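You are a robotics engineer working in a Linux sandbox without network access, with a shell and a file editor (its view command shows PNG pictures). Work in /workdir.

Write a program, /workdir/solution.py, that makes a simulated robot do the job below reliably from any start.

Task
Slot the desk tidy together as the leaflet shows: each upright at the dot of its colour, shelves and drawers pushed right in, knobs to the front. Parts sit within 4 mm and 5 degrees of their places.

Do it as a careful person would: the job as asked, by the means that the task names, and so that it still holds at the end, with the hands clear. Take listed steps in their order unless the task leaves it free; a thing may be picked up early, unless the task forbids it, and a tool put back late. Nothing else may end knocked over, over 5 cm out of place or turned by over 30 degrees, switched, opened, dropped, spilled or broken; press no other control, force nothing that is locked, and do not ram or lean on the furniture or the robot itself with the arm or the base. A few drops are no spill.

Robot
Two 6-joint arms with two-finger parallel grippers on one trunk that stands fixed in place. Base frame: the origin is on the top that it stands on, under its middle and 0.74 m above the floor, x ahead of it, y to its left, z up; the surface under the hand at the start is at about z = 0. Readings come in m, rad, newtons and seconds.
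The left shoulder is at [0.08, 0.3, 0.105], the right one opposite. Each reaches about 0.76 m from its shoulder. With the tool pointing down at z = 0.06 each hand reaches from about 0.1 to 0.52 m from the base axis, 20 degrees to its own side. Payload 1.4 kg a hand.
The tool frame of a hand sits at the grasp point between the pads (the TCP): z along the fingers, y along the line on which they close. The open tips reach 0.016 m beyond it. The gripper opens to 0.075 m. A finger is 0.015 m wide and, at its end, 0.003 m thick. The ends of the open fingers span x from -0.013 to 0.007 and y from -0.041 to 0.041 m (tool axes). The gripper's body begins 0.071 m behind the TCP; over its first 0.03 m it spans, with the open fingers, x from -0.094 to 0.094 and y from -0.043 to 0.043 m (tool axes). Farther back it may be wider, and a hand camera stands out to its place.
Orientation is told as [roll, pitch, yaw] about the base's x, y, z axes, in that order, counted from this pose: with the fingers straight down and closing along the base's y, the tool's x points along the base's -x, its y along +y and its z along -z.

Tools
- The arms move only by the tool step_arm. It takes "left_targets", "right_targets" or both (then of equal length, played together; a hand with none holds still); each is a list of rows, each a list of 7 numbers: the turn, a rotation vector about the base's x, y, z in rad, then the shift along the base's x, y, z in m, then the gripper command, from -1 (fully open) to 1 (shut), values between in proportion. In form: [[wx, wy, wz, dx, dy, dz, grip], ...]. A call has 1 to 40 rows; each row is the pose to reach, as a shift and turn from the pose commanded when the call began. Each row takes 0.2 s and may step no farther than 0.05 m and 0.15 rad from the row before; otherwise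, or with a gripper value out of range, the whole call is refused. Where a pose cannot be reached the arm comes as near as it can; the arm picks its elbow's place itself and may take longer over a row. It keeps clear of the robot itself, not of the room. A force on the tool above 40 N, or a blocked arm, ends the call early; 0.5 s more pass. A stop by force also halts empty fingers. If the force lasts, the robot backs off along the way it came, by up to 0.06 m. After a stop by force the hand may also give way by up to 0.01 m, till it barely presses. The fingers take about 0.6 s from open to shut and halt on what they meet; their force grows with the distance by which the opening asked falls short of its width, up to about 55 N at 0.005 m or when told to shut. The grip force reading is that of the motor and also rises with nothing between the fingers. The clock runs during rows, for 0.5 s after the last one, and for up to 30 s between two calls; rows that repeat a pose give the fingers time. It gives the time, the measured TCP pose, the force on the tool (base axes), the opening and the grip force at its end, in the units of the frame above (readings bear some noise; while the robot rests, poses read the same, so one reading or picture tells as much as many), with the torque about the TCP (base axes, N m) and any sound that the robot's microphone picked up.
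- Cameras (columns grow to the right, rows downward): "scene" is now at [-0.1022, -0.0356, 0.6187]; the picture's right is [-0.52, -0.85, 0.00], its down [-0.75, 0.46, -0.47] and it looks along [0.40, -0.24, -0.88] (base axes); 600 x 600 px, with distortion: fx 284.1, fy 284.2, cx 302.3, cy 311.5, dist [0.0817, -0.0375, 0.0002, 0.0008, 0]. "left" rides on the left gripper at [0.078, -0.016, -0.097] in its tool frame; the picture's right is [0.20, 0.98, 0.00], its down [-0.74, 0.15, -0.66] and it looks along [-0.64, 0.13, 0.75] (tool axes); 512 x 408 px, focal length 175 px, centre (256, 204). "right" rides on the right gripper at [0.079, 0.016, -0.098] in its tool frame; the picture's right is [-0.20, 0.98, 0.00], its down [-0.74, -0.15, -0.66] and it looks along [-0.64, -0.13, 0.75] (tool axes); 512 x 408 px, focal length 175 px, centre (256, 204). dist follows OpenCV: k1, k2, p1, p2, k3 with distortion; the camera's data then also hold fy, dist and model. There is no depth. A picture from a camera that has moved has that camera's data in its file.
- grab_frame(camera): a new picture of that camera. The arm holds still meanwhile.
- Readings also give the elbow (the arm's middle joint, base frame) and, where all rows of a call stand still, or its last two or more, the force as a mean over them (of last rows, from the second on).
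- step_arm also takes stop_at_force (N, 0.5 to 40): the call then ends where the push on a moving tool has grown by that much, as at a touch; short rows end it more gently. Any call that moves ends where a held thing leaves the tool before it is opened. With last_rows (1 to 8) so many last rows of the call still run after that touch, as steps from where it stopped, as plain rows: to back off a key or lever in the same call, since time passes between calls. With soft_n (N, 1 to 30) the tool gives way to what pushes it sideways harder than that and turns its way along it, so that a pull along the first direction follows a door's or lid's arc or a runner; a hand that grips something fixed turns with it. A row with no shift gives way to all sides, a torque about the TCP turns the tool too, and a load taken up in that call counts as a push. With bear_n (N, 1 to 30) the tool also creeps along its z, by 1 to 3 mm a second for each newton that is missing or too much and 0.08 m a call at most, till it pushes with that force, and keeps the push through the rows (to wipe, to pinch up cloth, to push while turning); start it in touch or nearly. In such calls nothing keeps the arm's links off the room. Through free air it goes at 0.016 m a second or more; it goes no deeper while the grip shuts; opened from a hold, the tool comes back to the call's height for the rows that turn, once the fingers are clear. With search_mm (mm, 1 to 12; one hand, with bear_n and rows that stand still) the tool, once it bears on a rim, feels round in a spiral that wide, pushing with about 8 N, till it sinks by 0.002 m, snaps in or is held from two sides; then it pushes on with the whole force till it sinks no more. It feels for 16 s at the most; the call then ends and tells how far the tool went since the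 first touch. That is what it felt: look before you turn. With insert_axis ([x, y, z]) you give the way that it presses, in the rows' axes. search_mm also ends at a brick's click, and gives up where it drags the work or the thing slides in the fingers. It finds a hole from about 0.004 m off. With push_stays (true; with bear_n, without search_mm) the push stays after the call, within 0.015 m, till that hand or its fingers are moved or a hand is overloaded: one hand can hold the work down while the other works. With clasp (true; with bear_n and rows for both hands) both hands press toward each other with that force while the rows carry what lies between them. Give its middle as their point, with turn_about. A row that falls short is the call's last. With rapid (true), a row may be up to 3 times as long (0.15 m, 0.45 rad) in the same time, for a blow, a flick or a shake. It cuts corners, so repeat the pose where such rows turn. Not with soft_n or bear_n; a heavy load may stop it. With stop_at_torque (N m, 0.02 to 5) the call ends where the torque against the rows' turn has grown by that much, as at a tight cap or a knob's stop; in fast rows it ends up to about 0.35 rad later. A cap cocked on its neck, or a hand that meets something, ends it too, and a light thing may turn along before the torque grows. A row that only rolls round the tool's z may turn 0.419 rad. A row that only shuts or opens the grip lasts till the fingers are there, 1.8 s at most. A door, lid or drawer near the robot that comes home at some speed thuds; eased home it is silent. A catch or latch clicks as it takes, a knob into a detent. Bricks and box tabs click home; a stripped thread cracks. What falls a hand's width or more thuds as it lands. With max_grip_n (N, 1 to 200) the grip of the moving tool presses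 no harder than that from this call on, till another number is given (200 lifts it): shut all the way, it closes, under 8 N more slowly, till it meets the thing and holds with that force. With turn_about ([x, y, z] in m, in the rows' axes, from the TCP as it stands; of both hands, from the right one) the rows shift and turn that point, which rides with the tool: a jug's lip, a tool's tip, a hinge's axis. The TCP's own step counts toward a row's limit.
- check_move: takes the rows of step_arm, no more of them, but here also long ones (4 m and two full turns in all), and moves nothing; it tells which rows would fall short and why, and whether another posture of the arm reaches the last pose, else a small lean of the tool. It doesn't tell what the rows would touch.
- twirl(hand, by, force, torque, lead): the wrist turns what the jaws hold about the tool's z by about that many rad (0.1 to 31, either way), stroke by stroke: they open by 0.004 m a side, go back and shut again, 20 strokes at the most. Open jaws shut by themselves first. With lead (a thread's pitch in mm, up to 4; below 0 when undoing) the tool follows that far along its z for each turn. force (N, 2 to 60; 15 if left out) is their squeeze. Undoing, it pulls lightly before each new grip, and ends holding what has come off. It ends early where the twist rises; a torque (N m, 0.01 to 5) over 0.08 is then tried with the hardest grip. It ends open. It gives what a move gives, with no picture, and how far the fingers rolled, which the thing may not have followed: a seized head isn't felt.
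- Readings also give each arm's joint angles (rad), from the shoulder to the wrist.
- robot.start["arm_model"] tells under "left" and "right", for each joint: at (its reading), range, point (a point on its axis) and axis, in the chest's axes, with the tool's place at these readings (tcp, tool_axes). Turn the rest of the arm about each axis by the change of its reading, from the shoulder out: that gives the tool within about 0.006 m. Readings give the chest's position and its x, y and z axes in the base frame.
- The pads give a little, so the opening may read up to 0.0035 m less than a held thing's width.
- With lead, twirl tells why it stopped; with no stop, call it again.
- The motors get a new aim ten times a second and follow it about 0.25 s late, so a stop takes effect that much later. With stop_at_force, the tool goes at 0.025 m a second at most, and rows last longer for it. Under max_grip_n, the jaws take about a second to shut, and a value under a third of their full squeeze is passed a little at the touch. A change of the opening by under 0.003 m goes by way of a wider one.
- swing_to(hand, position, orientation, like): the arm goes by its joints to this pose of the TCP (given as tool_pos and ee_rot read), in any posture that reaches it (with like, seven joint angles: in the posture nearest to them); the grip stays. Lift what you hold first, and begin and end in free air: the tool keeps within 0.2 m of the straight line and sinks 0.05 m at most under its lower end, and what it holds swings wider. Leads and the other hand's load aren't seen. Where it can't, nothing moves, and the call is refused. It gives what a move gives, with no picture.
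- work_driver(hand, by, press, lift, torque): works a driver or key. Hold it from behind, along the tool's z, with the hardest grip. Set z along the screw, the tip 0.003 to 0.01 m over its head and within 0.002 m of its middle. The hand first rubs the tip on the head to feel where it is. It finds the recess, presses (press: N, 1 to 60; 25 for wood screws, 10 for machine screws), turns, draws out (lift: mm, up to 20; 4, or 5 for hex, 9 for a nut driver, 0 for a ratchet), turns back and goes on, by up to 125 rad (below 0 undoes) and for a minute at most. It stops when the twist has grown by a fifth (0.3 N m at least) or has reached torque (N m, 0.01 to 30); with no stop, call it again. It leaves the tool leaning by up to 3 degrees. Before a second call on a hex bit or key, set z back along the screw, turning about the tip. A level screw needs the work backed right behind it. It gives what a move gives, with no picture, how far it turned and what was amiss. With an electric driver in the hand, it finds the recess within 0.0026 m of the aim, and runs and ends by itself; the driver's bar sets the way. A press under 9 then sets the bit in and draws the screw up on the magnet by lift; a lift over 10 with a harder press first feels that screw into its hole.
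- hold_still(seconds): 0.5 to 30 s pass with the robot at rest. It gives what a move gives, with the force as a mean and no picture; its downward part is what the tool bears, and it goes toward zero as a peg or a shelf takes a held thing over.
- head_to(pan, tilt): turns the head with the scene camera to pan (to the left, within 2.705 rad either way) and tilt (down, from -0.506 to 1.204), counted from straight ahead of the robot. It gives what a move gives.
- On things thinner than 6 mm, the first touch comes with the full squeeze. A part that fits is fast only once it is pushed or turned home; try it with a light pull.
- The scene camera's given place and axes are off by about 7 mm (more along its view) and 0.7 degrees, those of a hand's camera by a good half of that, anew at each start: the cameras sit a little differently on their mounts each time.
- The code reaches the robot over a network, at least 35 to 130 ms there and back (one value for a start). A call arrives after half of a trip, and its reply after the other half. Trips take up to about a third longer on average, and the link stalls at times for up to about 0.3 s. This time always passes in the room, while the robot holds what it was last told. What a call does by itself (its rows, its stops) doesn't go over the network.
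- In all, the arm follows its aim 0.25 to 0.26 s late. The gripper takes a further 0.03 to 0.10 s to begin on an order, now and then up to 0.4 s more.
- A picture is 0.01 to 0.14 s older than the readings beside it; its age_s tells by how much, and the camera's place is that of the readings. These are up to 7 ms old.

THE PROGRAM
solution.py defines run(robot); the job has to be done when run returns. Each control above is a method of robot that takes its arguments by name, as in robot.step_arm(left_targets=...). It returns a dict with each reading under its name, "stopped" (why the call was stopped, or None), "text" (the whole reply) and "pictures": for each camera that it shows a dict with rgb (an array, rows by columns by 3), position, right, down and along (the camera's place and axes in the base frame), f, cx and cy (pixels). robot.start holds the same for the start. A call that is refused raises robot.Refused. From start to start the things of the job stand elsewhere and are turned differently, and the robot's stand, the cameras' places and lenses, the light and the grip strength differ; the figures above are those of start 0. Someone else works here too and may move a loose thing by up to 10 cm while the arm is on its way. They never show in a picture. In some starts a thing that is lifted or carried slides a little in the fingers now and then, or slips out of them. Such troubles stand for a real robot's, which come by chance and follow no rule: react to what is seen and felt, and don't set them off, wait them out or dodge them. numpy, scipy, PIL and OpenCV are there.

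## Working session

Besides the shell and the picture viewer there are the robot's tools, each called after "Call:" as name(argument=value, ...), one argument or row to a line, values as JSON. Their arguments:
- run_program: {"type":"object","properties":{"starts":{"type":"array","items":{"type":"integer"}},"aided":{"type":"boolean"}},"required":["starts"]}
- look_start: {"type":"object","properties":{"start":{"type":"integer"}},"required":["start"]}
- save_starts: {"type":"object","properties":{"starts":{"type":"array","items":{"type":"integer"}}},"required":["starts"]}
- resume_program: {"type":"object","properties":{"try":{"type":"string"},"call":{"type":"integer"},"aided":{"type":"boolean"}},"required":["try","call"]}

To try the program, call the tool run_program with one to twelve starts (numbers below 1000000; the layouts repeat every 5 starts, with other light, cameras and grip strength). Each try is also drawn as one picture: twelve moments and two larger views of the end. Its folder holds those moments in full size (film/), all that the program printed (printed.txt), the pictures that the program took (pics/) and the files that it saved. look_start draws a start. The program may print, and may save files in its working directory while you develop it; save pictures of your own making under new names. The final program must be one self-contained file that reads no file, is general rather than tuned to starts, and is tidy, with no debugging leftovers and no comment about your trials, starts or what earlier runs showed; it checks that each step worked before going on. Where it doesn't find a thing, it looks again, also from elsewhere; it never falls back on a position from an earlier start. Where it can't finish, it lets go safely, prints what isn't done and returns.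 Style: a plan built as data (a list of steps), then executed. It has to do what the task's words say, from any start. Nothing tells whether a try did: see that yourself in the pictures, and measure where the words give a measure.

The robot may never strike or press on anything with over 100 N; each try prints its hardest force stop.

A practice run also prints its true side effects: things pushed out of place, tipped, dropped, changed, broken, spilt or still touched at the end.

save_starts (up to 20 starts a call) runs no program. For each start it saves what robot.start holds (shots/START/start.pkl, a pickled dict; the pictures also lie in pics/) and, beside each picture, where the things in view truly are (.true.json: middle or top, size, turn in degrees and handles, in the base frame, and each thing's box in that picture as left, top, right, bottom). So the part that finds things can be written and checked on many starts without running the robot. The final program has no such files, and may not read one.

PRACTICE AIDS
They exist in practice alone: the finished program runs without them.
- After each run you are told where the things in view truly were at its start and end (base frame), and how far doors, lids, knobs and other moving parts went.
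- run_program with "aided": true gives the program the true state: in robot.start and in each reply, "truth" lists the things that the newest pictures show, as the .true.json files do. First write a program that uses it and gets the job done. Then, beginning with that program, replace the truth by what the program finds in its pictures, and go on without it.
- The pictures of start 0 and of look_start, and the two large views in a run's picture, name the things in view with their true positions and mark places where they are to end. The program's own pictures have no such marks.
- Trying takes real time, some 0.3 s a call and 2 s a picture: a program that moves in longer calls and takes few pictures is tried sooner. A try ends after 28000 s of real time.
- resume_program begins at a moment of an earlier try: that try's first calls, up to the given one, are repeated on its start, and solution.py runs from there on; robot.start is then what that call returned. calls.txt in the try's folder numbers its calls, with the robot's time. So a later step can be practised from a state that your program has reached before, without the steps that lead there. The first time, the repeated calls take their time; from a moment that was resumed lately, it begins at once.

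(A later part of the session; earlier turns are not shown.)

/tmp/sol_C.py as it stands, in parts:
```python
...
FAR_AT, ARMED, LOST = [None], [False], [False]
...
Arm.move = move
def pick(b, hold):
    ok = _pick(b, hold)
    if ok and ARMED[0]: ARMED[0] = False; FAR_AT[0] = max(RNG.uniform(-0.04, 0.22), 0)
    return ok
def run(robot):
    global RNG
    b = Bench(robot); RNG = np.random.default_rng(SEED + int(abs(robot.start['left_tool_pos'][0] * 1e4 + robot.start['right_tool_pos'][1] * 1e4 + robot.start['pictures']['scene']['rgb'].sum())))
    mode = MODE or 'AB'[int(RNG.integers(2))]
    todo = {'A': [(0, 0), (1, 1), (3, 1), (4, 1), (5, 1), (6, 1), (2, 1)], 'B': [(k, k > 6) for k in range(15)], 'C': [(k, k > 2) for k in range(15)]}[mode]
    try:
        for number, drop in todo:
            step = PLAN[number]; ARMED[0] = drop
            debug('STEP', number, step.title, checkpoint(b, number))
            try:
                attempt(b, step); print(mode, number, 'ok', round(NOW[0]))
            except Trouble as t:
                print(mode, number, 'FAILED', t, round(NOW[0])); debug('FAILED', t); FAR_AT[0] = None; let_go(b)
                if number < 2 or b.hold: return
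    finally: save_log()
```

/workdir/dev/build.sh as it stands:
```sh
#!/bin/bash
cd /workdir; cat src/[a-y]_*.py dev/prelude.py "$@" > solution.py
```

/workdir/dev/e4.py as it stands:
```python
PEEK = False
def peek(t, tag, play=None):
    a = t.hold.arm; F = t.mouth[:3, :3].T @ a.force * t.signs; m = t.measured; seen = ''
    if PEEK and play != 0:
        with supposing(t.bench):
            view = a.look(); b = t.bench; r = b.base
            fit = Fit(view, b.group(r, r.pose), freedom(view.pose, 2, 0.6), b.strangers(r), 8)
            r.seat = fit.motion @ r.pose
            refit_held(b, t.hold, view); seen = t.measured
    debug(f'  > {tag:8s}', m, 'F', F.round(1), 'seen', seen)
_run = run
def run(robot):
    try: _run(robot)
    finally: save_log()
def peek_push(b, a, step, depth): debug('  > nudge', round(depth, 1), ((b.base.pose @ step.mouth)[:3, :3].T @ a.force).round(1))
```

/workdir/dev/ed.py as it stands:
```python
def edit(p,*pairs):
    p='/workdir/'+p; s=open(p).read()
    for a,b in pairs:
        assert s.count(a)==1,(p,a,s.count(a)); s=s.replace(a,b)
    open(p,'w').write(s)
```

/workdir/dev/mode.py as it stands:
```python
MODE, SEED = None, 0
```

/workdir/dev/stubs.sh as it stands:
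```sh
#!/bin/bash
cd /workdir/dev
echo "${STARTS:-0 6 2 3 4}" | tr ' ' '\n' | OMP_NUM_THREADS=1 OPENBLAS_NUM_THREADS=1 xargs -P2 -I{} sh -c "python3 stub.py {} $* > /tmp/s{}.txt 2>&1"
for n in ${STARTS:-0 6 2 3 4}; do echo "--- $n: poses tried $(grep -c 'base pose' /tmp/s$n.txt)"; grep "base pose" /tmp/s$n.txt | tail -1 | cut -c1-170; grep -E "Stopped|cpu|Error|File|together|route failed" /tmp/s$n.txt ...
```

```bash
cd /workdir/dev; cat > p_tmp.py <<'EOF'
from ed import edit
edit('dev/e6.py',("'AB'[int(RNG.integers(2))]","'ADDD'[int(RNG.integers(4))]"),("RNG.uniform(-0.04, 0.22)","RNG.uniform(-0.03, 0.32)"),
 ("'A': [(0, 0), (1, 1),","'D': [(k, k == 1 or 8 < k < 15) for k in range(17)], 'A': [(0, 0), (1, 0),"),
 ("def pick(b, hold):\n","def pick(b, hold):\n    FAR_AT[0] = None\n"))
EOF
python3 p_tmp.py; cd ..; echo "MODE, SEED = 'D', 0" > dev/mode.py; dev/build.sh dev/e4.py dev/mode.py dev/e6.py; cp solution.py /tmp/sol_C.py; cd dev; SOL=/tmp/sol_C.py STARTS="0 2 3 4" ./stubs.sh | grep -v "base pose";  grep -E "^D .*FAIL|Trying" /tmp/s[0234].txt | grep -v dropped | cut -c1-170
```

```text
--- 0: poses tried 4
cpu 53.66489243507385 sim 1605.400000000001 looks 226 calls 600
--- 2: poses tried 2
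 191.0 route failed 0.025 [[0.01 0.01]] [71, 362] [ 1.64 -0.37  2.3   1.28  2.65  1.64] [1.44 0.3  1.83 0.06 2.47 0.63]
cpu 49.26813530921936 sim 1827.4000000000035 looks 232 calls 635
--- 3: poses tried 2
cpu 49.280105113983154 sim 1759.4000000000028 looks 231 calls 635
--- 4: poses tried 2
cpu 54.89666509628296 sim 1729.0000000000032 looks 231 calls 617
/tmp/s2.txt:Trying again to push in the mint drawer: the mint drawer is not between the fingers.
```

```bash
cd /workdir; echo "MODE, SEED = None, 7" > dev/mode.py; dev/build.sh dev/e4.py dev/mode.py dev/e6.py; rm -rf /tmp/src_026; cp -r src /tmp/src_026
```

```text
(no output)
```

Call:
run_program(
  starts=[2,3,4,6,0,7,8,9,11,20],
)

```text
start 2: the program ran to its end; ended at 2166 s after 964 calls; force stops 0; side effects: none; picture: runs/026_start2/film.png
truly, at the start (base frame, m): desk tidy base middle [0.248, 0.089, 0.01], turned -84.0 degrees; red-dot upright middle [0.199, -0.124, 0.077], turned -88.0 degrees; yellow-dot upright middle [0.202, -0.2, 0.077], turned -88.0 degrees; green-dot upright middle [0.197, -0.086, 0.077], turned -88.0 degrees; blue-dot upright middle [0.2, -0.162, 0.077], turned -88.0 degrees; back board middle [0.452, 0.361, 0.065], turned -94.0 degrees; panda rail middle [0.416, 0.364, 0.039], turned -94.0 degrees; lemon panel middle [0.38, 0.366, 0.042], turned -94.0 degrees; small shelf board middle [0.232, 0.453, 0.017], turned -85.0 degrees; small shelf board middle [0.24, 0.366, 0.017], turned -85.0 degrees; small shelf board middle [0.248, 0.278, 0.017], turned -85.0 degrees; pink mini drawer middle [0.224, -0.276, 0.018], turned -92.0 degrees; green mini drawer middle [0.199, -0.367, 0.018], turned -89.0 degrees; purple mini drawer middle [0.362,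 -0.252, 0.018], turned -83.0 degrees; long board holder middle [0.416, 0.364, 0.01], turned -94.0 degrees; shelf rest middle [0.24, 0.366, 0.007], turned -85.0 degrees
truly, at the end (base frame, m): desk tidy base middle [0.341, 0.105, 0.01], turned -67.0 degrees; red-dot upright middle [0.3, 0.193, 0.077], turned -67.0 degrees; yellow-dot upright middle [0.324, 0.138, 0.077], turned -67.0 degrees; green-dot upright middle [0.353, 0.071, 0.077], turned -67.0 degrees; blue-dot upright middle [0.377, 0.016, 0.077], turned -67.0 degrees; back board middle [0.383, 0.124, 0.065], turned -67.0 degrees; panda rail middle [0.364, 0.116, 0.154], turned -67.0 degrees; lemon panel middle [0.304, 0.09, 0.057], turned -67.0 degrees; small shelf board middle [0.312, 0.165, 0.061], turned -67.0 degrees; small shelf board middle [0.365, 0.044, 0.061], turned -67.0 degrees; small shelf board middle [0.365, 0.043, 0.106], turned -67.0 degrees; pink mini drawer middle [0.306, 0.164, 0.038], turned -67.0 degrees; green mini drawer middle [0.359, 0.041, 0.038], turned -67.0 degrees; purple mini drawer middle [0.358, 0.041, 0.082], turned -67.0 degrees
D 0 ok 50
Trying again to set the base down within reach: dropped.
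D 1 ok 151
D 2 ok 224
D 3 ok 306
D 4 ok 406
D 5 ok 491
D 6 ok 570
D 7 ok 658
D 8 ok 780
Trying again to push in the left shelf: dropped.
D 9 ok 971
Trying again to push in the lower right shelf: dropped.
D 10 ok 1187
Trying again to push in the upper right shelf: dropped.
D 11 ok 1396
Trying again to push in the pink drawer: dropped.
D 12 ok 1631
Trying again to push in the mint drawer: dropped.
D 13 ok 1853
Trying again to push in the purple drawer: dropped.
D 14 ok 2019
D 15 ok 2104
D 16 ok 2166

start 3: the program ran to its end; ended at 1835 s after 824 calls; force stops 0; side effects: none; picture: runs/026_start3/film.png
truly, at the start (base frame, m): desk tidy base middle [0.247, 0.114, 0.01], turned -91.0 degrees; red-dot upright middle [0.227, -0.102, 0.077], turned -73.0 degrees; yellow-dot upright middle [0.249, -0.175, 0.077], turned -73.0 degrees; green-dot upright middle [0.216, -0.065, 0.077], turned -73.0 degrees; blue-dot upright middle [0.238, -0.138, 0.077], turned -73.0 degrees; back board middle [0.457, 0.387, 0.065], turned -90.0 degrees; panda rail middle [0.421, 0.387, 0.039], turned -90.0 degrees; lemon panel middle [0.385, 0.387, 0.042], turned -90.0 degrees; small shelf board middle [0.203, 0.491, 0.017], turned -77.0 degrees; small shelf board middle [0.223, 0.405, 0.017], turned -77.0 degrees; small shelf board middle [0.244, 0.32, 0.017], turned -77.0 degrees; pink mini drawer middle [0.22, -0.269, 0.018], turned -87.0 degrees; green mini drawer middle [0.197, -0.368, 0.018], turned -118.0 degrees; purple mini drawer middle [0.405, -0.18, 0.018], turned -102.0 degrees; long board holder middle [0.421, 0.387, 0.01], turned -90.0 degrees; shelf rest middle [0.223, 0.405, 0.007], turned -77.0 degrees
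truly, at the end (base frame, m): desk tidy base middle [0.428, -0.108, 0.036], turned -156.0 degrees; red-dot upright middle [0.522, -0.053, 0.084], turned -156.0 degrees; yellow-dot upright middle [0.468, -0.077, 0.094], turned -156.0 degrees; green-dot upright middle [0.402, -0.106, 0.107], turned -156.0 degrees; blue-dot upright middle [0.329, -0.237, 0.016], turned -35.0 degrees; back board middle [0.457, 0.387, 0.065], turned -90.0 degrees; panda rail middle [0.421, 0.387, 0.039], turned -90.0 degrees; lemon panel middle [0.385, 0.387, 0.042], turned -90.0 degrees; small shelf board middle [0.203, 0.491, 0.017], turned -77.0 degrees; small shelf board middle [0.223, 0.405, 0.017], turned -77.0 degrees; small shelf board middle [0.244, 0.32, 0.017], turned -77.0 degrees; pink mini drawer middle [0.193, -0.288, 0.018], turned -93.0 degrees; green mini drawer middle [0.197, -0.368, 0.018], turned -118.0 degrees; purple mini drawer middle [0.416, -0.177, 0.018], turned -118.0 degrees
A 0 ok 49
A 1 ok 80
Trying again to stand the red upright at its dot: dropped.
A 3 ok 382
Trying again to stand the yellow upright at its dot: dropped.
A 4 ok 630
Trying again to stand the green upright at its dot: dropped.
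A 5 ok 951
Trying again to stand the blue upright at its dot: dropped.
Trying again to stand the blue upright at its dot: the blue upright does not go in.
Trying again to stand the blue upright at its dot: the blue upright does not go in.
A 6 FAILED the right arm was stopped on its way 1694
Trying again to stand the back board in the base: no hand can bring the back board to its place.
Trying again to stand the back board in the base: no hand can bring the back board to its place.
Trying again to stand the back board in the base: no hand can bring the back board to its place.
A 2 FAILED no hand can bring the back board to its place 1834

start 4: the program ran to its end; ended at 2366 s after 1043 calls; force stops 0; side effects: none; picture: runs/026_start4/film.png
truly, at the start (base frame, m): desk tidy base middle [0.259, 0.105, 0.01], turned -112.0 degrees; red-dot upright middle [0.136, -0.113, 0.077], turned -68.0 degrees; yellow-dot upright middle [0.164, -0.184, 0.077], turned -68.0 degrees; green-dot upright middle [0.122, -0.078, 0.077], turned -68.0 degrees; blue-dot upright middle [0.15, -0.148, 0.077], turned -68.0 degrees; back board middle [0.42, 0.413, 0.065], turned -75.0 degrees; panda rail middle [0.386, 0.404, 0.039], turned -75.0 degrees; lemon panel middle [0.351, 0.395, 0.042], turned -75.0 degrees; small shelf board middle [0.209, 0.471, 0.017], turned -101.0 degrees; small shelf board middle [0.192, 0.385, 0.017], turned -101.0 degrees; small shelf board middle [0.175, 0.298, 0.017], turned -101.0 degrees; pink mini drawer middle [0.237, -0.275, 0.018], turned -94.0 degrees; green mini drawer middle [0.254, -0.379, 0.018], turned -55.0 degrees; purple mini drawer middle [0.48, -0.176, 0.018], turned -73.0 degrees; long board holder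 middle [0.386, 0.404, 0.01], turned -75.0 degrees; desk tidy leaflet middle [0.61, 0.181, 0.133], turned -86.0 degrees
truly, at the end (base frame, m): desk tidy base middle [0.339, 0.075, 0.01], turned -74.0 degrees; red-dot upright middle [0.31, 0.168, 0.077], turned -74.0 degrees; yellow-dot upright middle [0.326, 0.11, 0.077], turned -74.0 degrees; green-dot upright middle [0.346, 0.04, 0.077], turned -74.0 degrees; blue-dot upright middle [0.362, -0.018, 0.077], turned -74.0 degrees; back board middle [0.383, 0.087, 0.065], turned -74.0 degrees; panda rail middle [0.363, 0.082, 0.154], turned -75.0 degrees; lemon panel middle [0.3, 0.066, 0.057], turned -74.0 degrees; small shelf board middle [0.319, 0.139, 0.061], turned -74.0 degrees; small shelf board middle [0.354, 0.011, 0.106], turned -74.0 degrees; pink mini drawer middle [0.311, 0.137, 0.038], turned -74.0 degrees; green mini drawer middle [0.348, 0.009, 0.038], turned -74.0 degrees; purple mini drawer middle [0.345, 0.008, 0.082], turned -73.0 degrees
D 0 ok 50
Trying again to set the base down within reach: dropped.
D 1 ok 156
D 2 ok 223
D 3 ok 322
D 4 ok 419
D 5 ok 522
D 6 ok 599
D 7 ok 671
D 8 ok 756
Trying again to push in the left shelf: dropped.
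D 9 ok 979
Trying again to push in the lower right shelf: dropped.
D 10 ok 1199
Trying again to push in the upper right shelf: dropped.
D 11 ok 1497
Trying again to push in the pink drawer: dropped.
D 12 ok 1696
Trying again to push in the mint drawer: dropped.
D 13 ok 1909
Trying again to push in the purple drawer: dropped.
D 14 ok 2175
D 15 ok 2304
D 16 ok 2366

start 6: the program ran to its end; ended at 2511 s after 1214 calls; force stops 3, the hardest at 42 N; side effects: none; picture: runs/026_start6/film.png
truly, at the start (base frame, m): desk tidy base middle [0.297, 0.102, 0.01], turned -74.0 degrees; red-dot upright middle [0.307, -0.114, 0.077], turned -65.0 degrees; yellow-dot upright middle [0.34, -0.183, 0.077], turned -65.0 degrees; green-dot upright middle [0.292, -0.08, 0.077], turned -65.0 degrees; blue-dot upright middle [0.323, -0.149, 0.077], turned -65.0 degrees; back board middle [0.423, 0.403, 0.065], turned -89.0 degrees; panda rail middle [0.387, 0.402, 0.039], turned -89.0 degrees; lemon panel middle [0.351, 0.402, 0.042], turned -89.0 degrees; small shelf board middle [0.163, 0.462, 0.017], turned -69.0 degrees; small shelf board middle [0.194, 0.38, 0.017], turned -69.0 degrees; small shelf board middle [0.225, 0.297, 0.017], turned -69.0 degrees; pink mini drawer middle [0.205, -0.274, 0.018], turned -92.0 degrees; green mini drawer middle [0.276, -0.393, 0.018], turned -54.0 degrees; purple mini drawer middle [0.416, -0.303, 0.018], turned -103.0 degrees; long board holder middle [0.387, 0.402, 0.01], turned -89.0 degrees; short board holder middle [0.318, -0.13, 0.01], turned -65.0 degrees
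truly, at the end (base frame, m): desk tidy base middle [0.34, 0.123, 0.01], turned -73.0 degrees; red-dot upright middle [0.308, 0.215, 0.077], turned -73.0 degrees; yellow-dot upright middle [0.326, 0.158, 0.077], turned -73.0 degrees; green-dot upright middle [0.348, 0.088, 0.077], turned -73.0 degrees; blue-dot upright middle [0.365, 0.03, 0.077], turned -72.0 degrees; back board middle [0.383, 0.137, 0.065], turned -73.0 degrees; panda rail middle [0.364, 0.131, 0.154], turned -73.0 degrees; lemon panel middle [0.301, 0.112, 0.057], turned -73.0 degrees; small shelf board middle [0.357, 0.059, 0.061], turned -73.0 degrees; small shelf board middle [0.357, 0.059, 0.106], turned -73.0 degrees; small shelf board middle [0.318, 0.186, 0.061], turned -73.0 degrees; pink mini drawer middle [0.313, 0.185, 0.038], turned -73.0 degrees; green mini drawer middle [0.352, 0.058, 0.038], turned -73.0 degrees; purple mini drawer middle [0.35, 0.057, 0.082], turned -73.0 degrees
D 0 ok 103
Trying again to set the base down within reach: dropped.
D 1 ok 237
D 2 ok 307
D 3 ok 397
D 4 ok 494
D 5 ok 565
D 6 ok 638
D 7 ok 725
D 8 ok 824
Trying again to push in the left shelf: dropped.
D 9 ok 1016
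Trying again to push in the lower right shelf: dropped.
Trying again to push in the lower right shelf: the left arm was stopped on its way.
D 10 ok 1304
Trying again to push in the upper right shelf: no hand can bring the shelf 1 to its place.
Trying again to push in the upper right shelf: dropped.
Trying again to push in the upper right shelf: the left arm was stopped on its way.
D 11 ok 1571
Trying again to push in the pink drawer: dropped.
Trying again to push in the pink drawer: the pink drawer does not go in.
D 12 ok 1893
Trying again to push in the mint drawer: dropped.
D 13 ok 2118
Trying again to push in the purple drawer: dropped.
D 14 ok 2396
D 15 ok 2458
D 16 ok 2511

start 0: the program crashed; ended at 2795 s after 1173 calls; force stops 1, the hardest at 40 N; side effects: none; picture: runs/026_start0/film.png
truly, at the start (base frame, m): desk tidy base middle [0.257, -0.309, 0.01], turned -95.0 degrees; red-dot upright middle [0.324, -0.507, 0.077], turned -90.0 degrees; yellow-dot upright middle [0.324, -0.583, 0.077], turned -90.0 degrees; green-dot upright middle [0.324, -0.468, 0.077], turned -90.0 degrees; blue-dot upright middle [0.324, -0.545, 0.077], turned -90.0 degrees; back board middle [0.456, -0.064, 0.065], turned -93.0 degrees; panda rail middle [0.42, -0.063, 0.039], turned -93.0 degrees; lemon panel middle [0.384, -0.061, 0.042], turned -93.0 degrees; small shelf board middle [0.134, 0.071, 0.017], turned -65.0 degrees; small shelf board middle [0.171, -0.009, 0.017], turned -65.0 degrees; small shelf board middle [0.209, -0.088, 0.017], turned -65.0 degrees; pink mini drawer middle [0.18, -0.607, 0.018], turned -117.0 degrees; green mini drawer middle [0.194, -0.76, 0.018], turned -120.0 degrees; purple mini drawer middle [0.452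, -0.693, 0.018], turned -85.0 degrees; short board holder middle [0.327, -0.526, 0.01], turned -90.0 degrees; long board holder middle [0.42, -0.063, 0.01], turned -93.0 degrees
truly, at the end (base frame, m): desk tidy base middle [0.308, 0.235, 0.01], turned -21.0 degrees; red-dot upright middle [0.217, 0.267, 0.077], turned -21.0 degrees; yellow-dot upright middle [0.273, 0.245, 0.077], turned -21.0 degrees; green-dot upright middle [0.341, 0.219, 0.077], turned -21.0 degrees; blue-dot upright middle [0.397, 0.198, 0.077], turned -21.0 degrees; back board middle [0.325, 0.279, 0.065], turned -21.0 degrees; panda rail middle [0.317, 0.258, 0.154], turned -21.0 degrees; lemon panel middle [0.294, 0.198, 0.057], turned -21.0 degrees; small shelf board middle [0.369, 0.209, 0.061], turned -21.0 degrees; small shelf board middle [0.245, 0.257, 0.061], turned -21.0 degrees; small shelf board middle [0.37, 0.212, 0.106], turned -21.0 degrees; pink mini drawer middle [0.243, 0.25, 0.038], turned -21.0 degrees; green mini drawer middle [0.459, -0.424, 0.018], turned -118.0 degrees; purple mini drawer middle [0.367, 0.203, 0.082], turned -21.0 degrees; shelf rest middle [0.171, -0.009, 0.007], turned -65.0 degrees; long board holder middle [0.42, -0.063, 0.01], turned -93.0 degrees
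-0.02],
       [-0.77,  0.  ,  0.64, -0.01],
       [-0.64,  0.  , -0.77,  0.03],
       [ 0.  ,  0.  ,  0.  ,  1.  ]]), opening=16, thickness=3, worth=0.05, way_out=(0, 0, 1)), Grip(pose=array([[-0.  , -1.  ,  0.  ,  0.02],
       [-1.  ,  0.  ,  0.  ,  0.  ],
       [ 0.  ,  0.  , -1.  ,  0.04],
       [ 0.  ,  0.  ,  0.  ,  1.  ]]), opening=16, thickness=3, worth=0.05, way_out=(0, 0, 1)), Grip(pose=array([[-0.  , -1.  ,  0.  ,  0.02],
       [-0.94,  0.  ,  0.34, -0.01],
       [-0.34,  0.  , -0.94,  0.03],
       [ 0.  ,  0.  ,  0.  ,  1.  ]]), opening=16, thickness=3, worth=0.05, way_out=(0, 0, 1)), Grip(pose=array([[-0.  , -1.  , -0.  ,  0.02],
       [-0.94,  0.  , -0.34,  0.01],
       [ 0.34,  0.  , -0.94,  0.03],
       [ 0.  ,  0.  ,  0.  ,  1.  ]]), opening=16, thickness=3, worth=0.05, way_out=(0, 0, 1)), Grip(pose=array([[-0.  , -1.  ,  0.  ,  0.02],
       [-0.77,  0.  ,  0.64, -0.01],
       [-0.64,  0.  , -0.77,  0.03],
       [ 0.  ,  0.  ,  0.  ,  1.  ]]), opening=16, thickness=3, worth=0.05, way_out=(0, 0, 1)), Grip(pose=array([[-1.  ,  0.  ,  0.  ,  0.  ],
       [ 0.  ,  1.  ,  0.  ,  0.04],
       [ 0.  ,  0.  , -1.  ,  0.04],
       [ 0.  ,  0.  ,  0.  ,  1.  ]]), opening=16, thickness=3, worth=0.05, way_out=(0, 0, 1)), Grip(pose=array([[-0.94,  0.  ,  0.34, -0.01],
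       [ 0.  ,  1.  ,  0.  ,  0.04],
       [-0.34,  0.  , -0.94,  0.03],
       [ 0.  ,  0.  ,  0.  ,  1.  ]]), opening=16, thickness=3, worth=0.05, way_out=(0, 0, 1)), Grip(pose=array([[ 1.  , -0.  ,  0.  ,  0.  ],
       [-0.  , -1.  ,  0.  ,  0.04],
       [ 0.  ,  0.  , -1.  ,  0.04],
       [ 0.  ,  0.  ,  0.  ,  1.  ]]), opening=16, thickness=3, worth=0.05, way_out=(0, 0, 1)), Grip(pose=array([[ 0.94, -0.  , -0.34,  0.01],
       [-0.  , -1.  ,  0.  ,  0.04],
       [-0.34,  0.  , -0.94,  0.03],
       [ 0.  ,  0.  ,  0.  ,  1.  ]]), opening=16, thickness=3, worth=0.05, way_out=(0, 0, 1))], waists=[(array([1., 0., 0.]), 49, array([  0, -28,  17])), (array([1., 0., 0.]), 49, array([ 0,  0, 17])), (array([1., 0., 0.]), 49, array([ 0, 28, 17])), (array([0., 0., 1.]), 35, array([-12. , -28. ,  17.5])), (array([0., 0., 1.]), 35, array([-12. ,  28. ,  17.5])), (array([0., 0., 1.]), 35, array([ 12. , -28. ,  17.5])), (array([0., 0., 1.]), 35, array([12. , 28. , 17.5]))], offsets=(0, 0, -1, 1, 1, -1, 0, 0), straddle=0), home=array([[ 1.  ,  0.  ,  0.  ,  0.07],
       [ 0.  ,  1.  ,  0.  , -0.  ],
       [ 0.  ,  0.  ,  1.  ,  0.02],
       [ 0.  ,  0.  ,  0.  ,  1.  ]]))

start 7: the program ran to its end; ended at 2643 s after 1159 calls; force stops 0; side effects: none; picture: runs/026_start7/film.png
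truly, at the start (base frame, m): desk tidy base middle [0.248, 0.089, 0.01], turned -84.0 degrees; red-dot upright middle [0.199, -0.124, 0.077], turned -88.0 degrees; yellow-dot upright middle [0.202, -0.2, 0.077], turned -88.0 degrees; green-dot upright middle [0.197, -0.086, 0.077], turned -88.0 degrees; blue-dot upright middle [0.2, -0.162, 0.077], turned -88.0 degrees; back board middle [0.452, 0.361, 0.065], turned -94.0 degrees; panda rail middle [0.416, 0.364, 0.039], turned -94.0 degrees; lemon panel middle [0.38, 0.366, 0.042], turned -94.0 degrees; small shelf board middle [0.232, 0.453, 0.017], turned -85.0 degrees; small shelf board middle [0.24, 0.366, 0.017], turned -85.0 degrees; small shelf board middle [0.248, 0.278, 0.017], turned -85.0 degrees; pink mini drawer middle [0.224, -0.276, 0.018], turned -92.0 degrees; green mini drawer middle [0.199, -0.367, 0.018], turned -89.0 degrees; purple mini drawer middle [0.362, -0.252, 0.018], turned -83.0 degrees; long board holder middle [0.416, 0.364, 0.01], turned -94.0 degrees; shelf rest middle [0.24, 0.366, 0.007], turned -85.0 degrees
truly, at the end (base frame, m): desk tidy base middle [0.341, 0.107, 0.01], turned -67.0 degrees; red-dot upright middle [0.3, 0.194, 0.077], turned -67.0 degrees; yellow-dot upright middle [0.324, 0.139, 0.077], turned -67.0 degrees; green-dot upright middle [0.353, 0.072, 0.077], turned -67.0 degrees; blue-dot upright middle [0.376, 0.017, 0.077], turned -66.0 degrees; back board middle [0.383, 0.125, 0.065], turned -67.0 degrees; panda rail middle [0.364, 0.117, 0.154], turned -67.0 degrees; lemon panel middle [0.304, 0.091, 0.057], turned -67.0 degrees; small shelf board middle [0.312, 0.167, 0.061], turned -67.0 degrees; small shelf board middle [0.364, 0.045, 0.106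], turned -67.0 degrees; small shelf board middle [0.365, 0.045, 0.061], turned -67.0 degrees; pink mini drawer middle [0.307, 0.166, 0.038], turned 113.0 degrees; green mini drawer middle [0.36, 0.043, 0.038], turned -67.0 degrees; purple mini drawer middle [0.358, 0.042, 0.082], turned -67.0 degrees
D 0 ok 50
Trying again to set the base down within reach: dropped.
D 1 ok 150
D 2 ok 223
D 3 ok 308
D 4 ok 403
D 5 ok 497
D 6 ok 573
D 7 ok 648
D 8 ok 734
Trying again to push in the left shelf: dropped.
D 9 ok 967
Trying again to push in the lower right shelf: dropped.
D 10 ok 1224
Trying again to push in the upper right shelf: dropped.
D 11 ok 1459
Trying again to push in the pink drawer: dropped.
D 12 ok 1866
Trying again to push in the mint drawer: dropped.
D 13 ok 2150
Trying again to push in the purple drawer: dropped.
D 14 ok 2334
D 15 ok 2581
D 16 ok 2643

start 8: the program ran to its end; ended at 2099 s after 1036 calls; force stops 0; side effects: none; picture: runs/026_start8/film.png
truly, at the start (base frame, m): desk tidy base middle [0.247, 0.114, 0.01], turned -91.0 degrees; red-dot upright middle [0.227, -0.102, 0.077], turned -73.0 degrees; yellow-dot upright middle [0.249, -0.175, 0.077], turned -73.0 degrees; green-dot upright middle [0.216, -0.065, 0.077], turned -73.0 degrees; blue-dot upright middle [0.238, -0.138, 0.077], turned -73.0 degrees; back board middle [0.457, 0.387, 0.065], turned -90.0 degrees; panda rail middle [0.421, 0.387, 0.039], turned -90.0 degrees; lemon panel middle [0.385, 0.387, 0.042], turned -90.0 degrees; small shelf board middle [0.203, 0.491, 0.017], turned -77.0 degrees; small shelf board middle [0.223, 0.405, 0.017], turned -77.0 degrees; small shelf board middle [0.244, 0.32, 0.017], turned -77.0 degrees; pink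 mini drawer middle [0.22, -0.269, 0.018], turned -87.0 degrees; green mini drawer middle [0.197, -0.368, 0.018], turned -118.0 degrees; purple mini drawer middle [0.405, -0.18, 0.018], turned -102.0 degrees; long board holder middle [0.421, 0.387, 0.01], turned -90.0 degrees; shelf rest middle [0.223, 0.405, 0.007], turned -77.0 degrees
truly, at the end (base frame, m): desk tidy base middle [0.326, 0.159, 0.01], turned -37.0 degrees; red-dot upright middle [0.246, 0.214, 0.077], turned -37.0 degrees; yellow-dot upright middle [0.294, 0.178, 0.077], turned -37.0 degrees; green-dot upright middle [0.353, 0.135, 0.077], turned -37.0 degrees; blue-dot upright middle [0.401, 0.099, 0.077], turned -36.0 degrees; back board middle [0.353, 0.195, 0.065], turned -37.0 degrees; panda rail middle [0.341, 0.179, 0.154], turned -37.0 degrees; lemon panel middle [0.302, 0.127, 0.057], turned -37.0 degrees; small shelf board middle [0.377, 0.117, 0.106], turned -37.0 degrees; small shelf board middle [0.377, 0.117, 0.061], turned -37.0 degrees; small shelf board middle [0.27, 0.196, 0.061], turned -37.0 degrees; pink mini drawer middle [0.267, 0.193, 0.038], turned -37.0 degrees; green mini drawer middle [0.374, 0.112, 0.038], turned -36.0 degrees; purple mini drawer middle [0.374, 0.112, 0.082], turned -36.0 degrees
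D 0 ok 50
Trying again to set the base down within reach: dropped.
D 1 ok 154
D 2 ok 229
D 3 ok 314
D 4 ok 422
D 5 ok 488
D 6 ok 559
D 7 ok 643
D 8 ok 740
Trying again to push in the left shelf: dropped.
D 9 ok 981
Trying again to push in the lower right shelf: dropped.
D 10 ok 1205
Trying again to push in the upper right shelf: dropped.
D 11 ok 1425
Trying again to push in the pink drawer: dropped.
D 12 ok 1658
Trying again to push in the mint drawer: dropped.
D 13 ok 1857
Trying again to push in the purple drawer: dropped.
D 14 ok 1993
D 15 ok 2038
D 16 ok 2099

start 9: the program ran to its end; ended at 2479 s after 1371 calls; force stops 0; side effects: dt green on the floor; picture: runs/026_start9/film.png
truly, at the start (base frame, m): desk tidy base middle [0.259, 0.105, 0.01], turned -112.0 degrees; red-dot upright middle [0.136, -0.113, 0.077], turned -68.0 degrees; yellow-dot upright middle [0.164, -0.184, 0.077], turned -68.0 degrees; green-dot upright middle [0.122, -0.078, 0.077], turned -68.0 degrees; blue-dot upright middle [0.15, -0.148, 0.077], turned -68.0 degrees; back board middle [0.42, 0.413, 0.065], turned -75.0 degrees; panda rail middle [0.386, 0.404, 0.039], turned -75.0 degrees; lemon panel middle [0.351, 0.395, 0.042], turned -75.0 degrees; small shelf board middle [0.209, 0.471, 0.017], turned -101.0 degrees; small shelf board middle [0.192, 0.385, 0.017], turned -101.0 degrees; small shelf board middle [0.175, 0.298, 0.017], turned -101.0 degrees; pink mini drawer middle [0.237, -0.275, 0.018], turned -94.0 degrees; green mini drawer middle [0.254, -0.379, 0.018], turned -55.0 degrees; purple mini drawer middle [0.48, -0.176, 0.018], turned -73.0 degrees; long board holder middle [0.386, 0.404, 0.01], turned -75.0 degrees; desk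 tidy leaflet middle [0.61, 0.181, 0.133], turned -86.0 degrees
truly, at the end (base frame, m): desk tidy base middle [0.363, -0.028, 0.01], turned -89.0 degrees; red-dot upright middle [0.359, 0.068, 0.077], turned -89.0 degrees; yellow-dot upright middle [0.256, -0.074, 0.017], turned -179.0 degrees; green-dot upright middle [-0.295, -0.847, -0.735], turned -82.0 degrees; blue-dot upright middle [0.129, -0.1, 0.025], turned 21.0 degrees; back board middle [0.462, -0.036, 0.015], turned -89.0 degrees; panda rail middle [0.386, 0.404, 0.039], turned -75.0 degrees; lemon panel middle [0.351, 0.395, 0.042], turned -75.0 degrees; small shelf board middle [0.209, 0.471, 0.017], turned -101.0 degrees; small shelf board middle [0.192, 0.385, 0.017], turned -101.0 degrees; small shelf board middle [0.175, 0.298, 0.017], turned -101.0 degrees; pink mini drawer middle [0.237, -0.275, 0.018], turned -94.0 degrees; green mini drawer middle [0.254, -0.379, 0.018], turned -55.0 degrees; purple mini drawer middle [0.48, -0.176, 0.018], turned -73.0 degrees
A 0 ok 51
A 1 ok 104
Trying again to stand the red upright at its dot: dropped.
A 3 ok 236
Trying again to stand the yellow upright at its dot: dropped.
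Trying again to stand the yellow upright at its dot: no hand can bring the yellow upright to its place.
Trying again to stand the yellow upright at its dot: no hand can bring the yellow upright to its place.
A 4 FAILED no hand can bring the yellow upright to its place 497
Trying again to stand the green upright at its dot: dropped.
Trying again to stand the green upright at its dot: the green upright does not go in.
Trying again to stand the green upright at its dot: the green upright does not go in.
A 5 FAILED the green upright does not go in 1299
Trying again to stand the blue upright at its dot: dropped.
Trying again to stand the blue upright at its dot: the blue upright does not go in.
Trying again to stand the blue upright at its dot: the blue upright does not go in.
A 6 FAILED the blue upright does not go in 2236
Trying again to stand the back board in the base: dropped.
Trying again to stand the back board in the base: the back board is not between the fingers.
Trying again to stand the back board in the base: no hand can bring the back board to its place.
A 2 FAILED no hand can bring the back board to its place 2479

start 11: the program ran to its end; ended at 2375 s after 1039 calls; force stops 0; side effects: dt back is still touched; picture: runs/026_start11/film.png
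truly, at the start (base frame, m): desk tidy base middle [0.297, 0.102, 0.01], turned -74.0 degrees; red-dot upright middle [0.307, -0.114, 0.077], turned -65.0 degrees; yellow-dot upright middle [0.34, -0.183, 0.077], turned -65.0 degrees; green-dot upright middle [0.292, -0.08, 0.077], turned -65.0 degrees; blue-dot upright middle [0.323, -0.149, 0.077], turned -65.0 degrees; back board middle [0.423, 0.403, 0.065], turned -89.0 degrees; panda rail middle [0.387, 0.402, 0.039], turned -89.0 degrees; lemon panel middle [0.351, 0.402, 0.042], turned -89.0 degrees; small shelf board middle [0.163, 0.462, 0.017], turned -69.0 degrees; small shelf board middle [0.194, 0.38, 0.017], turned -69.0 degrees; small shelf board middle [0.225, 0.297, 0.017], turned -69.0 degrees; pink mini drawer middle [0.205, -0.274, 0.018], turned -92.0 degrees; green mini drawer middle [0.276, -0.393, 0.018], turned -54.0 degrees; purple mini drawer middle [0.416, -0.303, 0.018], turned -103.0 degrees; long board holder middle [0.387, 0.402, 0.01], turned -89.0 degrees; short board holder middle [0.318, -0.13, 0.01], turned -65.0 degrees
truly, at the end (base frame, m): desk tidy base middle [0.33, 0.091, 0.01], turned -58.0 degrees; red-dot upright middle [0.439, -0.062, 0.029], turned -18.0 degrees; yellow-dot upright middle [0.363, -0.02, 0.025], turned -41.0 degrees; green-dot upright middle [0.346, 0.058, 0.077], turned -58.0 degrees; blue-dot upright middle [0.381, -0.126, 0.072], turned -66.0 degrees; back board middle [0.315, -0.382, 0.636], turned -19.0 degrees; panda rail middle [0.387, 0.402, 0.039], turned -89.0 degrees; lemon panel middle [0.35, 0.402, 0.042], turned -89.0 degrees; small shelf board middle [0.163, 0.462, 0.017], turned -69.0 degrees; small shelf board middle [0.194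, 0.38, 0.017], turned -69.0 degrees; small shelf board middle [0.225, 0.297, 0.017], turned -69.0 degrees; pink mini drawer middle [0.205, -0.274, 0.018], turned -92.0 degrees; green mini drawer middle [0.276, -0.393, 0.018], turned -54.0 degrees; purple mini drawer middle [0.416, -0.303, 0.018], turned -103.0 degrees
A 0 ok 101
A 1 ok 132
Trying again to stand the red upright at its dot: dropped.
Trying again to stand the red upright at its dot: no hand can bring the red upright to its place.
Trying again to stand the red upright at its dot: no hand can bring the red upright to its place.
A 3 FAILED no hand can bring the red upright to its place 748
Trying again to stand the yellow upright at its dot: dropped.
Trying again to stand the yellow upright at its dot: no hand can bring the yellow upright to its place.
Trying again to stand the yellow upright at its dot: no hand can bring the yellow upright to its place.
A 4 FAILED no hand can bring the yellow upright to its place 1192
Trying again to stand the green upright at its dot: dropped.
A 5 ok 1434
Trying again to stand the blue upright at its dot: dropped.
Trying again to stand the blue upright at its dot: the blue upright does not go in.
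Trying again to stand the blue upright at its dot: the blue upright does not go in.
A 6 FAILED the blue upright does not go in 2197
Trying again to stand the back board in the base: dropped.
Trying again to stand the back board in the base: the back board does not show in the hand.
Trying again to stand the back board in the base: no hand can bring the back board to its place.
A 2 FAILED no hand can bring the back board to its place 2375

start 20: the program ran to its end; ended at 2633 s after 1182 calls; force stops 0; side effects: none; picture: runs/026_start20/film.png
truly, at the start (base frame, m): desk tidy base middle [0.257, -0.309, 0.01], turned -95.0 degrees; red-dot upright middle [0.324, -0.507, 0.077], turned -90.0 degrees; yellow-dot upright middle [0.324, -0.583, 0.077], turned -90.0 degrees; green-dot upright middle [0.323, -0.469, 0.077], turned -90.0 degrees; blue-dot upright middle [0.324, -0.545, 0.077], turned -90.0 degrees; back board middle [0.456, -0.064, 0.065], turned -93.0 degrees; panda rail middle [0.42, -0.063, 0.039], turned -93.0 degrees; lemon panel middle [0.384, -0.061, 0.042], turned -93.0 degrees; small shelf board middle [0.134, 0.071, 0.017], turned -65.0 degrees; small shelf board middle [0.171, -0.009, 0.017], turned -65.0 degrees; small shelf board middle [0.209, -0.088, 0.017], turned -65.0 degrees; pink mini drawer middle [0.18, -0.607, 0.018], turned -117.0 degrees; green mini drawer middle [0.194, -0.76, 0.018], turned -120.0 degrees; purple mini drawer middle [0.452, -0.693, 0.018], turned -85.0 degrees; short board holder middle [0.327, -0.526, 0.01], turned -90.0 degrees; long board holder middle [0.42, -0.063, 0.01], turned -93.0 degrees
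truly, at the end (base frame, m): desk tidy base middle [0.32, -0.377, 0.01], turned -169.0 degrees; red-dot upright middle [0.414, -0.355, 0.077], turned -169.0 degrees; yellow-dot upright middle [0.355, -0.367, 0.077], turned -169.0 degrees; green-dot upright middle [0.283, -0.381, 0.077], turned -169.0 degrees; blue-dot upright middle [0.224, -0.392, 0.077], turned -169.0 degrees; back board middle [0.328, -0.421, 0.065], turned -169.0 degrees; panda rail middle [0.325, -0.401, 0.154], turned -169.0 degrees; lemon panel middle [0.313, -0.337, 0.057], turned -169.0 degrees; small shelf board middle [0.254, -0.387, 0.106], turned -169.0 degrees; small shelf board middle [0.385, -0.362, 0.061], turned -169.0 degrees; small shelf board middle [0.255, -0.387, 0.061], turned -169.0 degrees; pink mini drawer middle [0.385, -0.356, 0.038], turned -169.0 degrees; green mini drawer middle [0.254, -0.382, 0.038], turned 11.0 degrees; purple mini drawer middle [0.253, -0.382, 0.082], turned -169.0 degrees
D 0 ok 112
Trying again to set the base down within reach: the right arm was stopped on its way.
D 1 ok 213
D 2 ok 295
D 3 ok 372
D 4 ok 465
D 5 ok 540
D 6 ok 623
D 7 ok 703
D 8 ok 786
Trying again to push in the left shelf: dropped.
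D 9 ok 1044
Trying again to push in the lower right shelf: dropped.
D 10 ok 1336
Trying again to push in the upper right shelf: dropped.
Trying again to push in the upper right shelf: the right arm was stopped on its way.
D 11 ok 1635
Trying again to push in the pink drawer: dropped.
D 12 ok 1832
Trying again to push in the mint drawer: dropped.
D 13 ok 2148
Trying again to push in the purple drawer: dropped.
D 14 ok 2439
D 15 ok 2586
D 16 ok 2633
```

```bash
cd /workdir; for f in runs/02[0-6]_start*/debug.txt; do awk -v f=$f '/gripped/{p=$3" "$4; t=$1} /DROP/{d=$1} /left the tool/{ if ($1-d>5) print f, $1, "OUT", p, $1-t} /  held/{s=$0; sub(/.*\[/,"",s); sub(/\]/,"",s); n=split(s,a," "); q=($3=="base")?$4:$5; if ((a[3]<-4 || a[5]>6 || a[5]<-6) && q>0.62 && last!=t) {print f,$1,"slid",p,$1-t,a[1],a[3],a[5],q; last=t}}' $f; done | sed 's/runs.//; s/.debug.txt//' | head -50
```

```text
020_start28 170.4 slid red upright 2.9 2.34 -16.68 4.02 0.65
020_start28 475.6 slid blue upright 18.2 1.25 -5.63 2.98 0.66
020_start28 718.4 OUT shelf 1 2.8
020_start55 306.9 slid red upright 19.5 -2.87 -6.29 9.37 0.7
020_start55 1483.4 slid mint drawer 39.3 -0.68 -1.4 6.06 0.65
020_start55 1670.6 OUT purple drawer 7.2
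021_start42 106.8 slid back board 7.9 1.61 -5.14 0.59 0.76
021_start43 70.0 OUT base [ 5.9
021_start43 839.4 OUT shelf 1 7.9
022_start48 631.1 slid lemon panel 12.6 1.22 -4.01 0.74 0.77
022_start85 274.9 slid red upright 14.6 0.67 -4.84 2.54 0.77
022_start85 361.4 slid yellow upright 18.3 -0.03 -4.93 4.22 0.74
022_start85 1340.9 slid pink drawer 16.9 0.52 -0.1 6.28 0.74
022_start85 1696.1 slid purple drawer 6.3 1.86 -23.7 1.88 0.77
023_start0 266.2 OUT pink drawer 6
023_start2 168.5 OUT mint drawer 17.4
023_start6 138.1 OUT pink drawer 6.5
024_start2 73.0 OUT base [ 6.3
025_start3 1501.2 slid pink drawer 13.4 -1.23 -24.02 1.4 0.84
025_start3 1719.5 slid mint drawer 12 2.23 -23.27 1.2 0.85
025_start4 682.4 slid panda rail 13.9 4.75 -4.35 -2.81 0.63
025_start4 923.4 slid lemon panel 25.2 4.13 -4.96 -0.29 0.76
025_start8 530.8 OUT panda rail 31.8
026_start0 276.4 slid base [ 14.3 -1.16 -4.21 -0.19 0.88
026_start0 398.0 slid red upright 16.6 -0.3 -5.05 5.89 0.76
026_start0 2606.1 slid purple drawer 9.2 3.29 -21.84 1.58 0.8
026_start2 338.9 slid yellow upright 13.1 0.45 -6.05 3.21 0.66
026_start2 689.6 slid lemon panel 10.2 -0.12 -4.02 4.42 0.79
026_start2 1663.2 slid mint drawer 13.8 1.88 -12.32 -4.52 0.63
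026_start2 1877.0 slid purple drawer 8.8 0.18 -21.63 2.31 0.68
026_start2 1926.3 slid purple drawer 19.8 -0.11 -10.76 15.36 0.63
026_start20 142.3 OUT base [ 6.4
026_start20 495.6 slid green upright 13.3 -0.12 -4.35 1.5 0.7
026_start20 1464.3 OUT shelf 1 5.8
026_start20 2193.0 slid purple drawer 13.2 -1.12 -24.3 3.22 0.77
026_start3 301.8 slid red upright 6.9 2.73 -4.01 0.47 0.77
026_start3 854.1 slid green upright 10 2.52 -4.21 -1.34 0.82
026_start3 1272.9 slid blue upright 174.1 9.32 -10.28 -1.66 0.63
026_start4 624.8 slid panda rail 8.9 0.49 -7.48 -1.98 0.66
026_start4 1530.5 slid pink drawer 12.3 -0.15 -24.14 1.63 0.85
026_start4 1794.7 slid mint drawer 18.3 0.63 -0.39 6.44 0.69
026_start4 2089.9 slid purple drawer 90.7 -0.36 0.03 6.24 0.69
026_start6 1108.5 OUT shelf 2 6.4
026_start6 1411.0 OUT shelf 2 3.7
026_start6 1592.1 slid pink drawer 2.8 0.66 -11.41 -0.19 0.84
026_start6 2205.4 slid purple drawer 2.8 1.14 -19. 0.99 0.73
026_start7 1898.9 slid mint drawer 13.9 -3.08 -22.63 -1.2 0.88
026_start8 1456.8 slid pink drawer 13.3 -4.8 -22.88 0.91 0.83
026_start8 1684.6 slid mint drawer 8.4 0.87 -22.47 0.1 0.83
026_start8 1880.2 slid purple drawer 8.5 0.22 -20.21 1.15 0.75
```

```bash
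cd /workdir; for s in 6 0 20; do echo "== $s"; grep -B7 -E "NOTE (stopped|blocked)" runs/026_start$s/debug.txt | grep -vE "settle|offsets|learn|zones|candidate|   lie|find " | cut -c1-215 | head -36; done
```

```text
== 6
1102.1 gripped shelf 2 [ 1.47  1.13  0.66 -0.35  0.44  0.02] 0.0558
1104.9   held shelf 2 0.86 94 [ 0.11 -0.19  0.2   0.21  0.03 -0.29]
1104.9   held shelf 2 0.86 94 [ 0.18 -0.16  0.15  0.22  0.03 -0.31]
1104.9 travel left 0.025 4 0.92 [1.19 0.4  1.59 1.25 2.   1.79]
1108.5 NOTE stopped in row 10 (left hand): the held thing left the tool; the commanded pose is now the measured one ["left joints allow a turn about the tool's z of: [2.269, -1.92]", 'stopped in row 10 (left hand): 
--
1391.4 hold push in the upper right shelf shelf 2 left 1 66
1393.9 travel left 0.025 2 0.55 [-0.19 -0.06  2.07  0.91  1.57 -0.09]
1401.5   refit shelf 2 0.97 111 [ 0.92 -1.88 -0.3  -0.11 -0.02 -0.19]
1403.2   refit shelf 2 0.96 111 [ 0.72  0.21  0.11  0.14 -0.04  0.05]
1407.3 gripped shelf 2 [-0.11 -0.36  0.34  0.16 -0.17  0.01] 0.0558
1411.0 NOTE stopped in row 3 (left hand): the held thing left the tool; the commanded pose is now the measured one ["left joints allow a turn about the tool's z of: [2.094, -2.269]", 'stopped in row 3 (left hand): t
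--
1674.9   held pink drawer 0.71 194 [ 0.4  -0.11  0.    0.01 -0.14 -0.05]
1674.9   held pink drawer 0.72 194 [ 0.51 -0.12 -0.06 -0.   -0.19 -0.03]
1676.4 NOTE stopped in row 3 (right hand): the force on the tool passed its limit at 42 N (the readings are from after the stop) (hand on the robot's body); the commanded pose is now the measured one ["right joints 
--
1694.5 NOTE None ["right hand out of reach, approached as far as the arm can: row 1 (row 1: the arm would meet the robot's body; short by 0.042 m and 0.122 rad)", "right joints allow a turn about the tool's z of: [0
1694.5   > lower    [-47.51   6.25 -25.75   0.48   1.14 -12.07] F [-20.1 -29.2   9.3] seen 
1695.3 NOTE None ["right hand out of reach, approached as far as the arm can: row 1 (row 1: the arm would meet the robot's body; short by 0.036 m and 0.087 rad)", "right joints allow a turn about the tool's z of: [0
1695.3   > slide    [-47.51   6.25 -25.75   0.48   1.14 -12.07] F [-20.3 -29.2   9.3] seen 
1697.9 == tuck pink drawer 2 [1 1 1]
1698.7 NOTE None ["right hand out of reach, approached as far as the arm can: row 1 (row 1: the arm would meet the robot's body; short by 0.007 m and 0.035 rad)", "right joints allow a turn about the tool's z of: [0
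1700.0 NOTE stopped in row 2 (right hand): the force on the tool passed its limit at 41 N (the readings are from after the stop) (hand on the robot's body); the commanded pose is now the measured one ["right hand ou
--
1715.3   > hover    [-36.99   1.29 -25.7    1.37  -1.   -10.99] F [-20.  -25.    8.4] seen 
1716.1 NOTE None ["right hand out of reach, approached as far as the arm can: row 1 (row 1: the arm would meet the robot's body; short by 0.024 m and 0.122 rad)", "right joints allow a turn about the tool's z of: [0
1716.1   > touch    [-37.03   1.29 -25.62   1.37  -1.   -10.99] F [-21.4 -24.6   7.5] seen 
1716.9 NOTE None ["right hand out of reach, approached as far as the arm can: row 1 (row 1: the arm would meet the robot's body; short by 0.026 m and 0.122 rad)", "right joints allow a turn about the tool's z of: [0
1717.7 NOTE None ["right hand out of reach, approached as far as the arm can: row 1 (row 1: the arm would meet the robot's body; short by 0.031 m and 0.122 rad)", "right joints allow a turn about the tool's z of: [0
1717.7   > lower    [-37.07   1.2  -25.51   1.43  -0.95 -11.1 ] F [-22.  -25.4   7. ] seen 
1718.8 NOTE stopped in row 3 (right hand): the force on the tool passed its limit at 42 N (the readings are from after the stop) (hand on the robot's body); the commanded pose is now the measured one ["right joints 
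== 0
1450.7 travel left 0.025 3 0.86 [0.65 0.26 1.78 1.15 1.79 1.79]
1461.7   refit shelf 3 0.97 128 [-2.57 -0.79 -1.59  0.65  0.19 -0.1 ]
1463.4   refit shelf 3 0.87 128 [ 0.6   0.42 -0.34  0.06  0.03  0.  ]
1468.7 NOTE stopped in row 4 (left hand): the force on the tool passed its limit at 40 N (the readings are from after the stop); the commanded pose is now the measured one ["left joints allow a turn about the tool's
== 20
 135.9 gripped base [ 0.36  0.42 -1.12 -0.11 -0.03  0.08] 0.0632
 138.9   held base 0.82 618 [ 0.35 -0.09  0.01 -0.08 -0.03  0.17]
 138.9   held base 0.82 618 [ 0.35 -0.09  0.01 -0.08 -0.03  0.17]
 138.9 travel right 0.025 3 0.26 [-0.49  0.26  1.91  1.12  1.38  0.97]
 142.3 NOTE stopped in row 10 (right hand): the held thing left the tool; the commanded pose is now the measured one ["right joints allow a turn about the tool's z of: [1.745, -2.618]", 'stopped in row 10 (right han
--
1454.3   refit shelf 1 0.96 121 [-0.04 -0.17 -0.08 -0.09  0.3   0.21]
1458.5 gripped shelf 1 [ 0.09 -0.61 -0.52  0.03  0.28  0.07] 0.0557
1461.3   held shelf 1 0.89 104 [ 0.17  0.04 -0.08  0.08  0.06 -0.17]
1461.3   held shelf 1 0.89 104 [ 0.28  0.01 -0.2   0.08  0.01 -0.15]
1461.3 travel right 0.025 2 0.35 [ 0.35 -0.34  2.15  1.36  1.8   1.82]
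1464.3 NOTE stopped in row 12 (right hand): the held thing left the tool; the commanded pose is now the measured one ["right joints allow a turn about the tool's z of: [0.873, -3.316]", 'stopped in row 12 (right han
```

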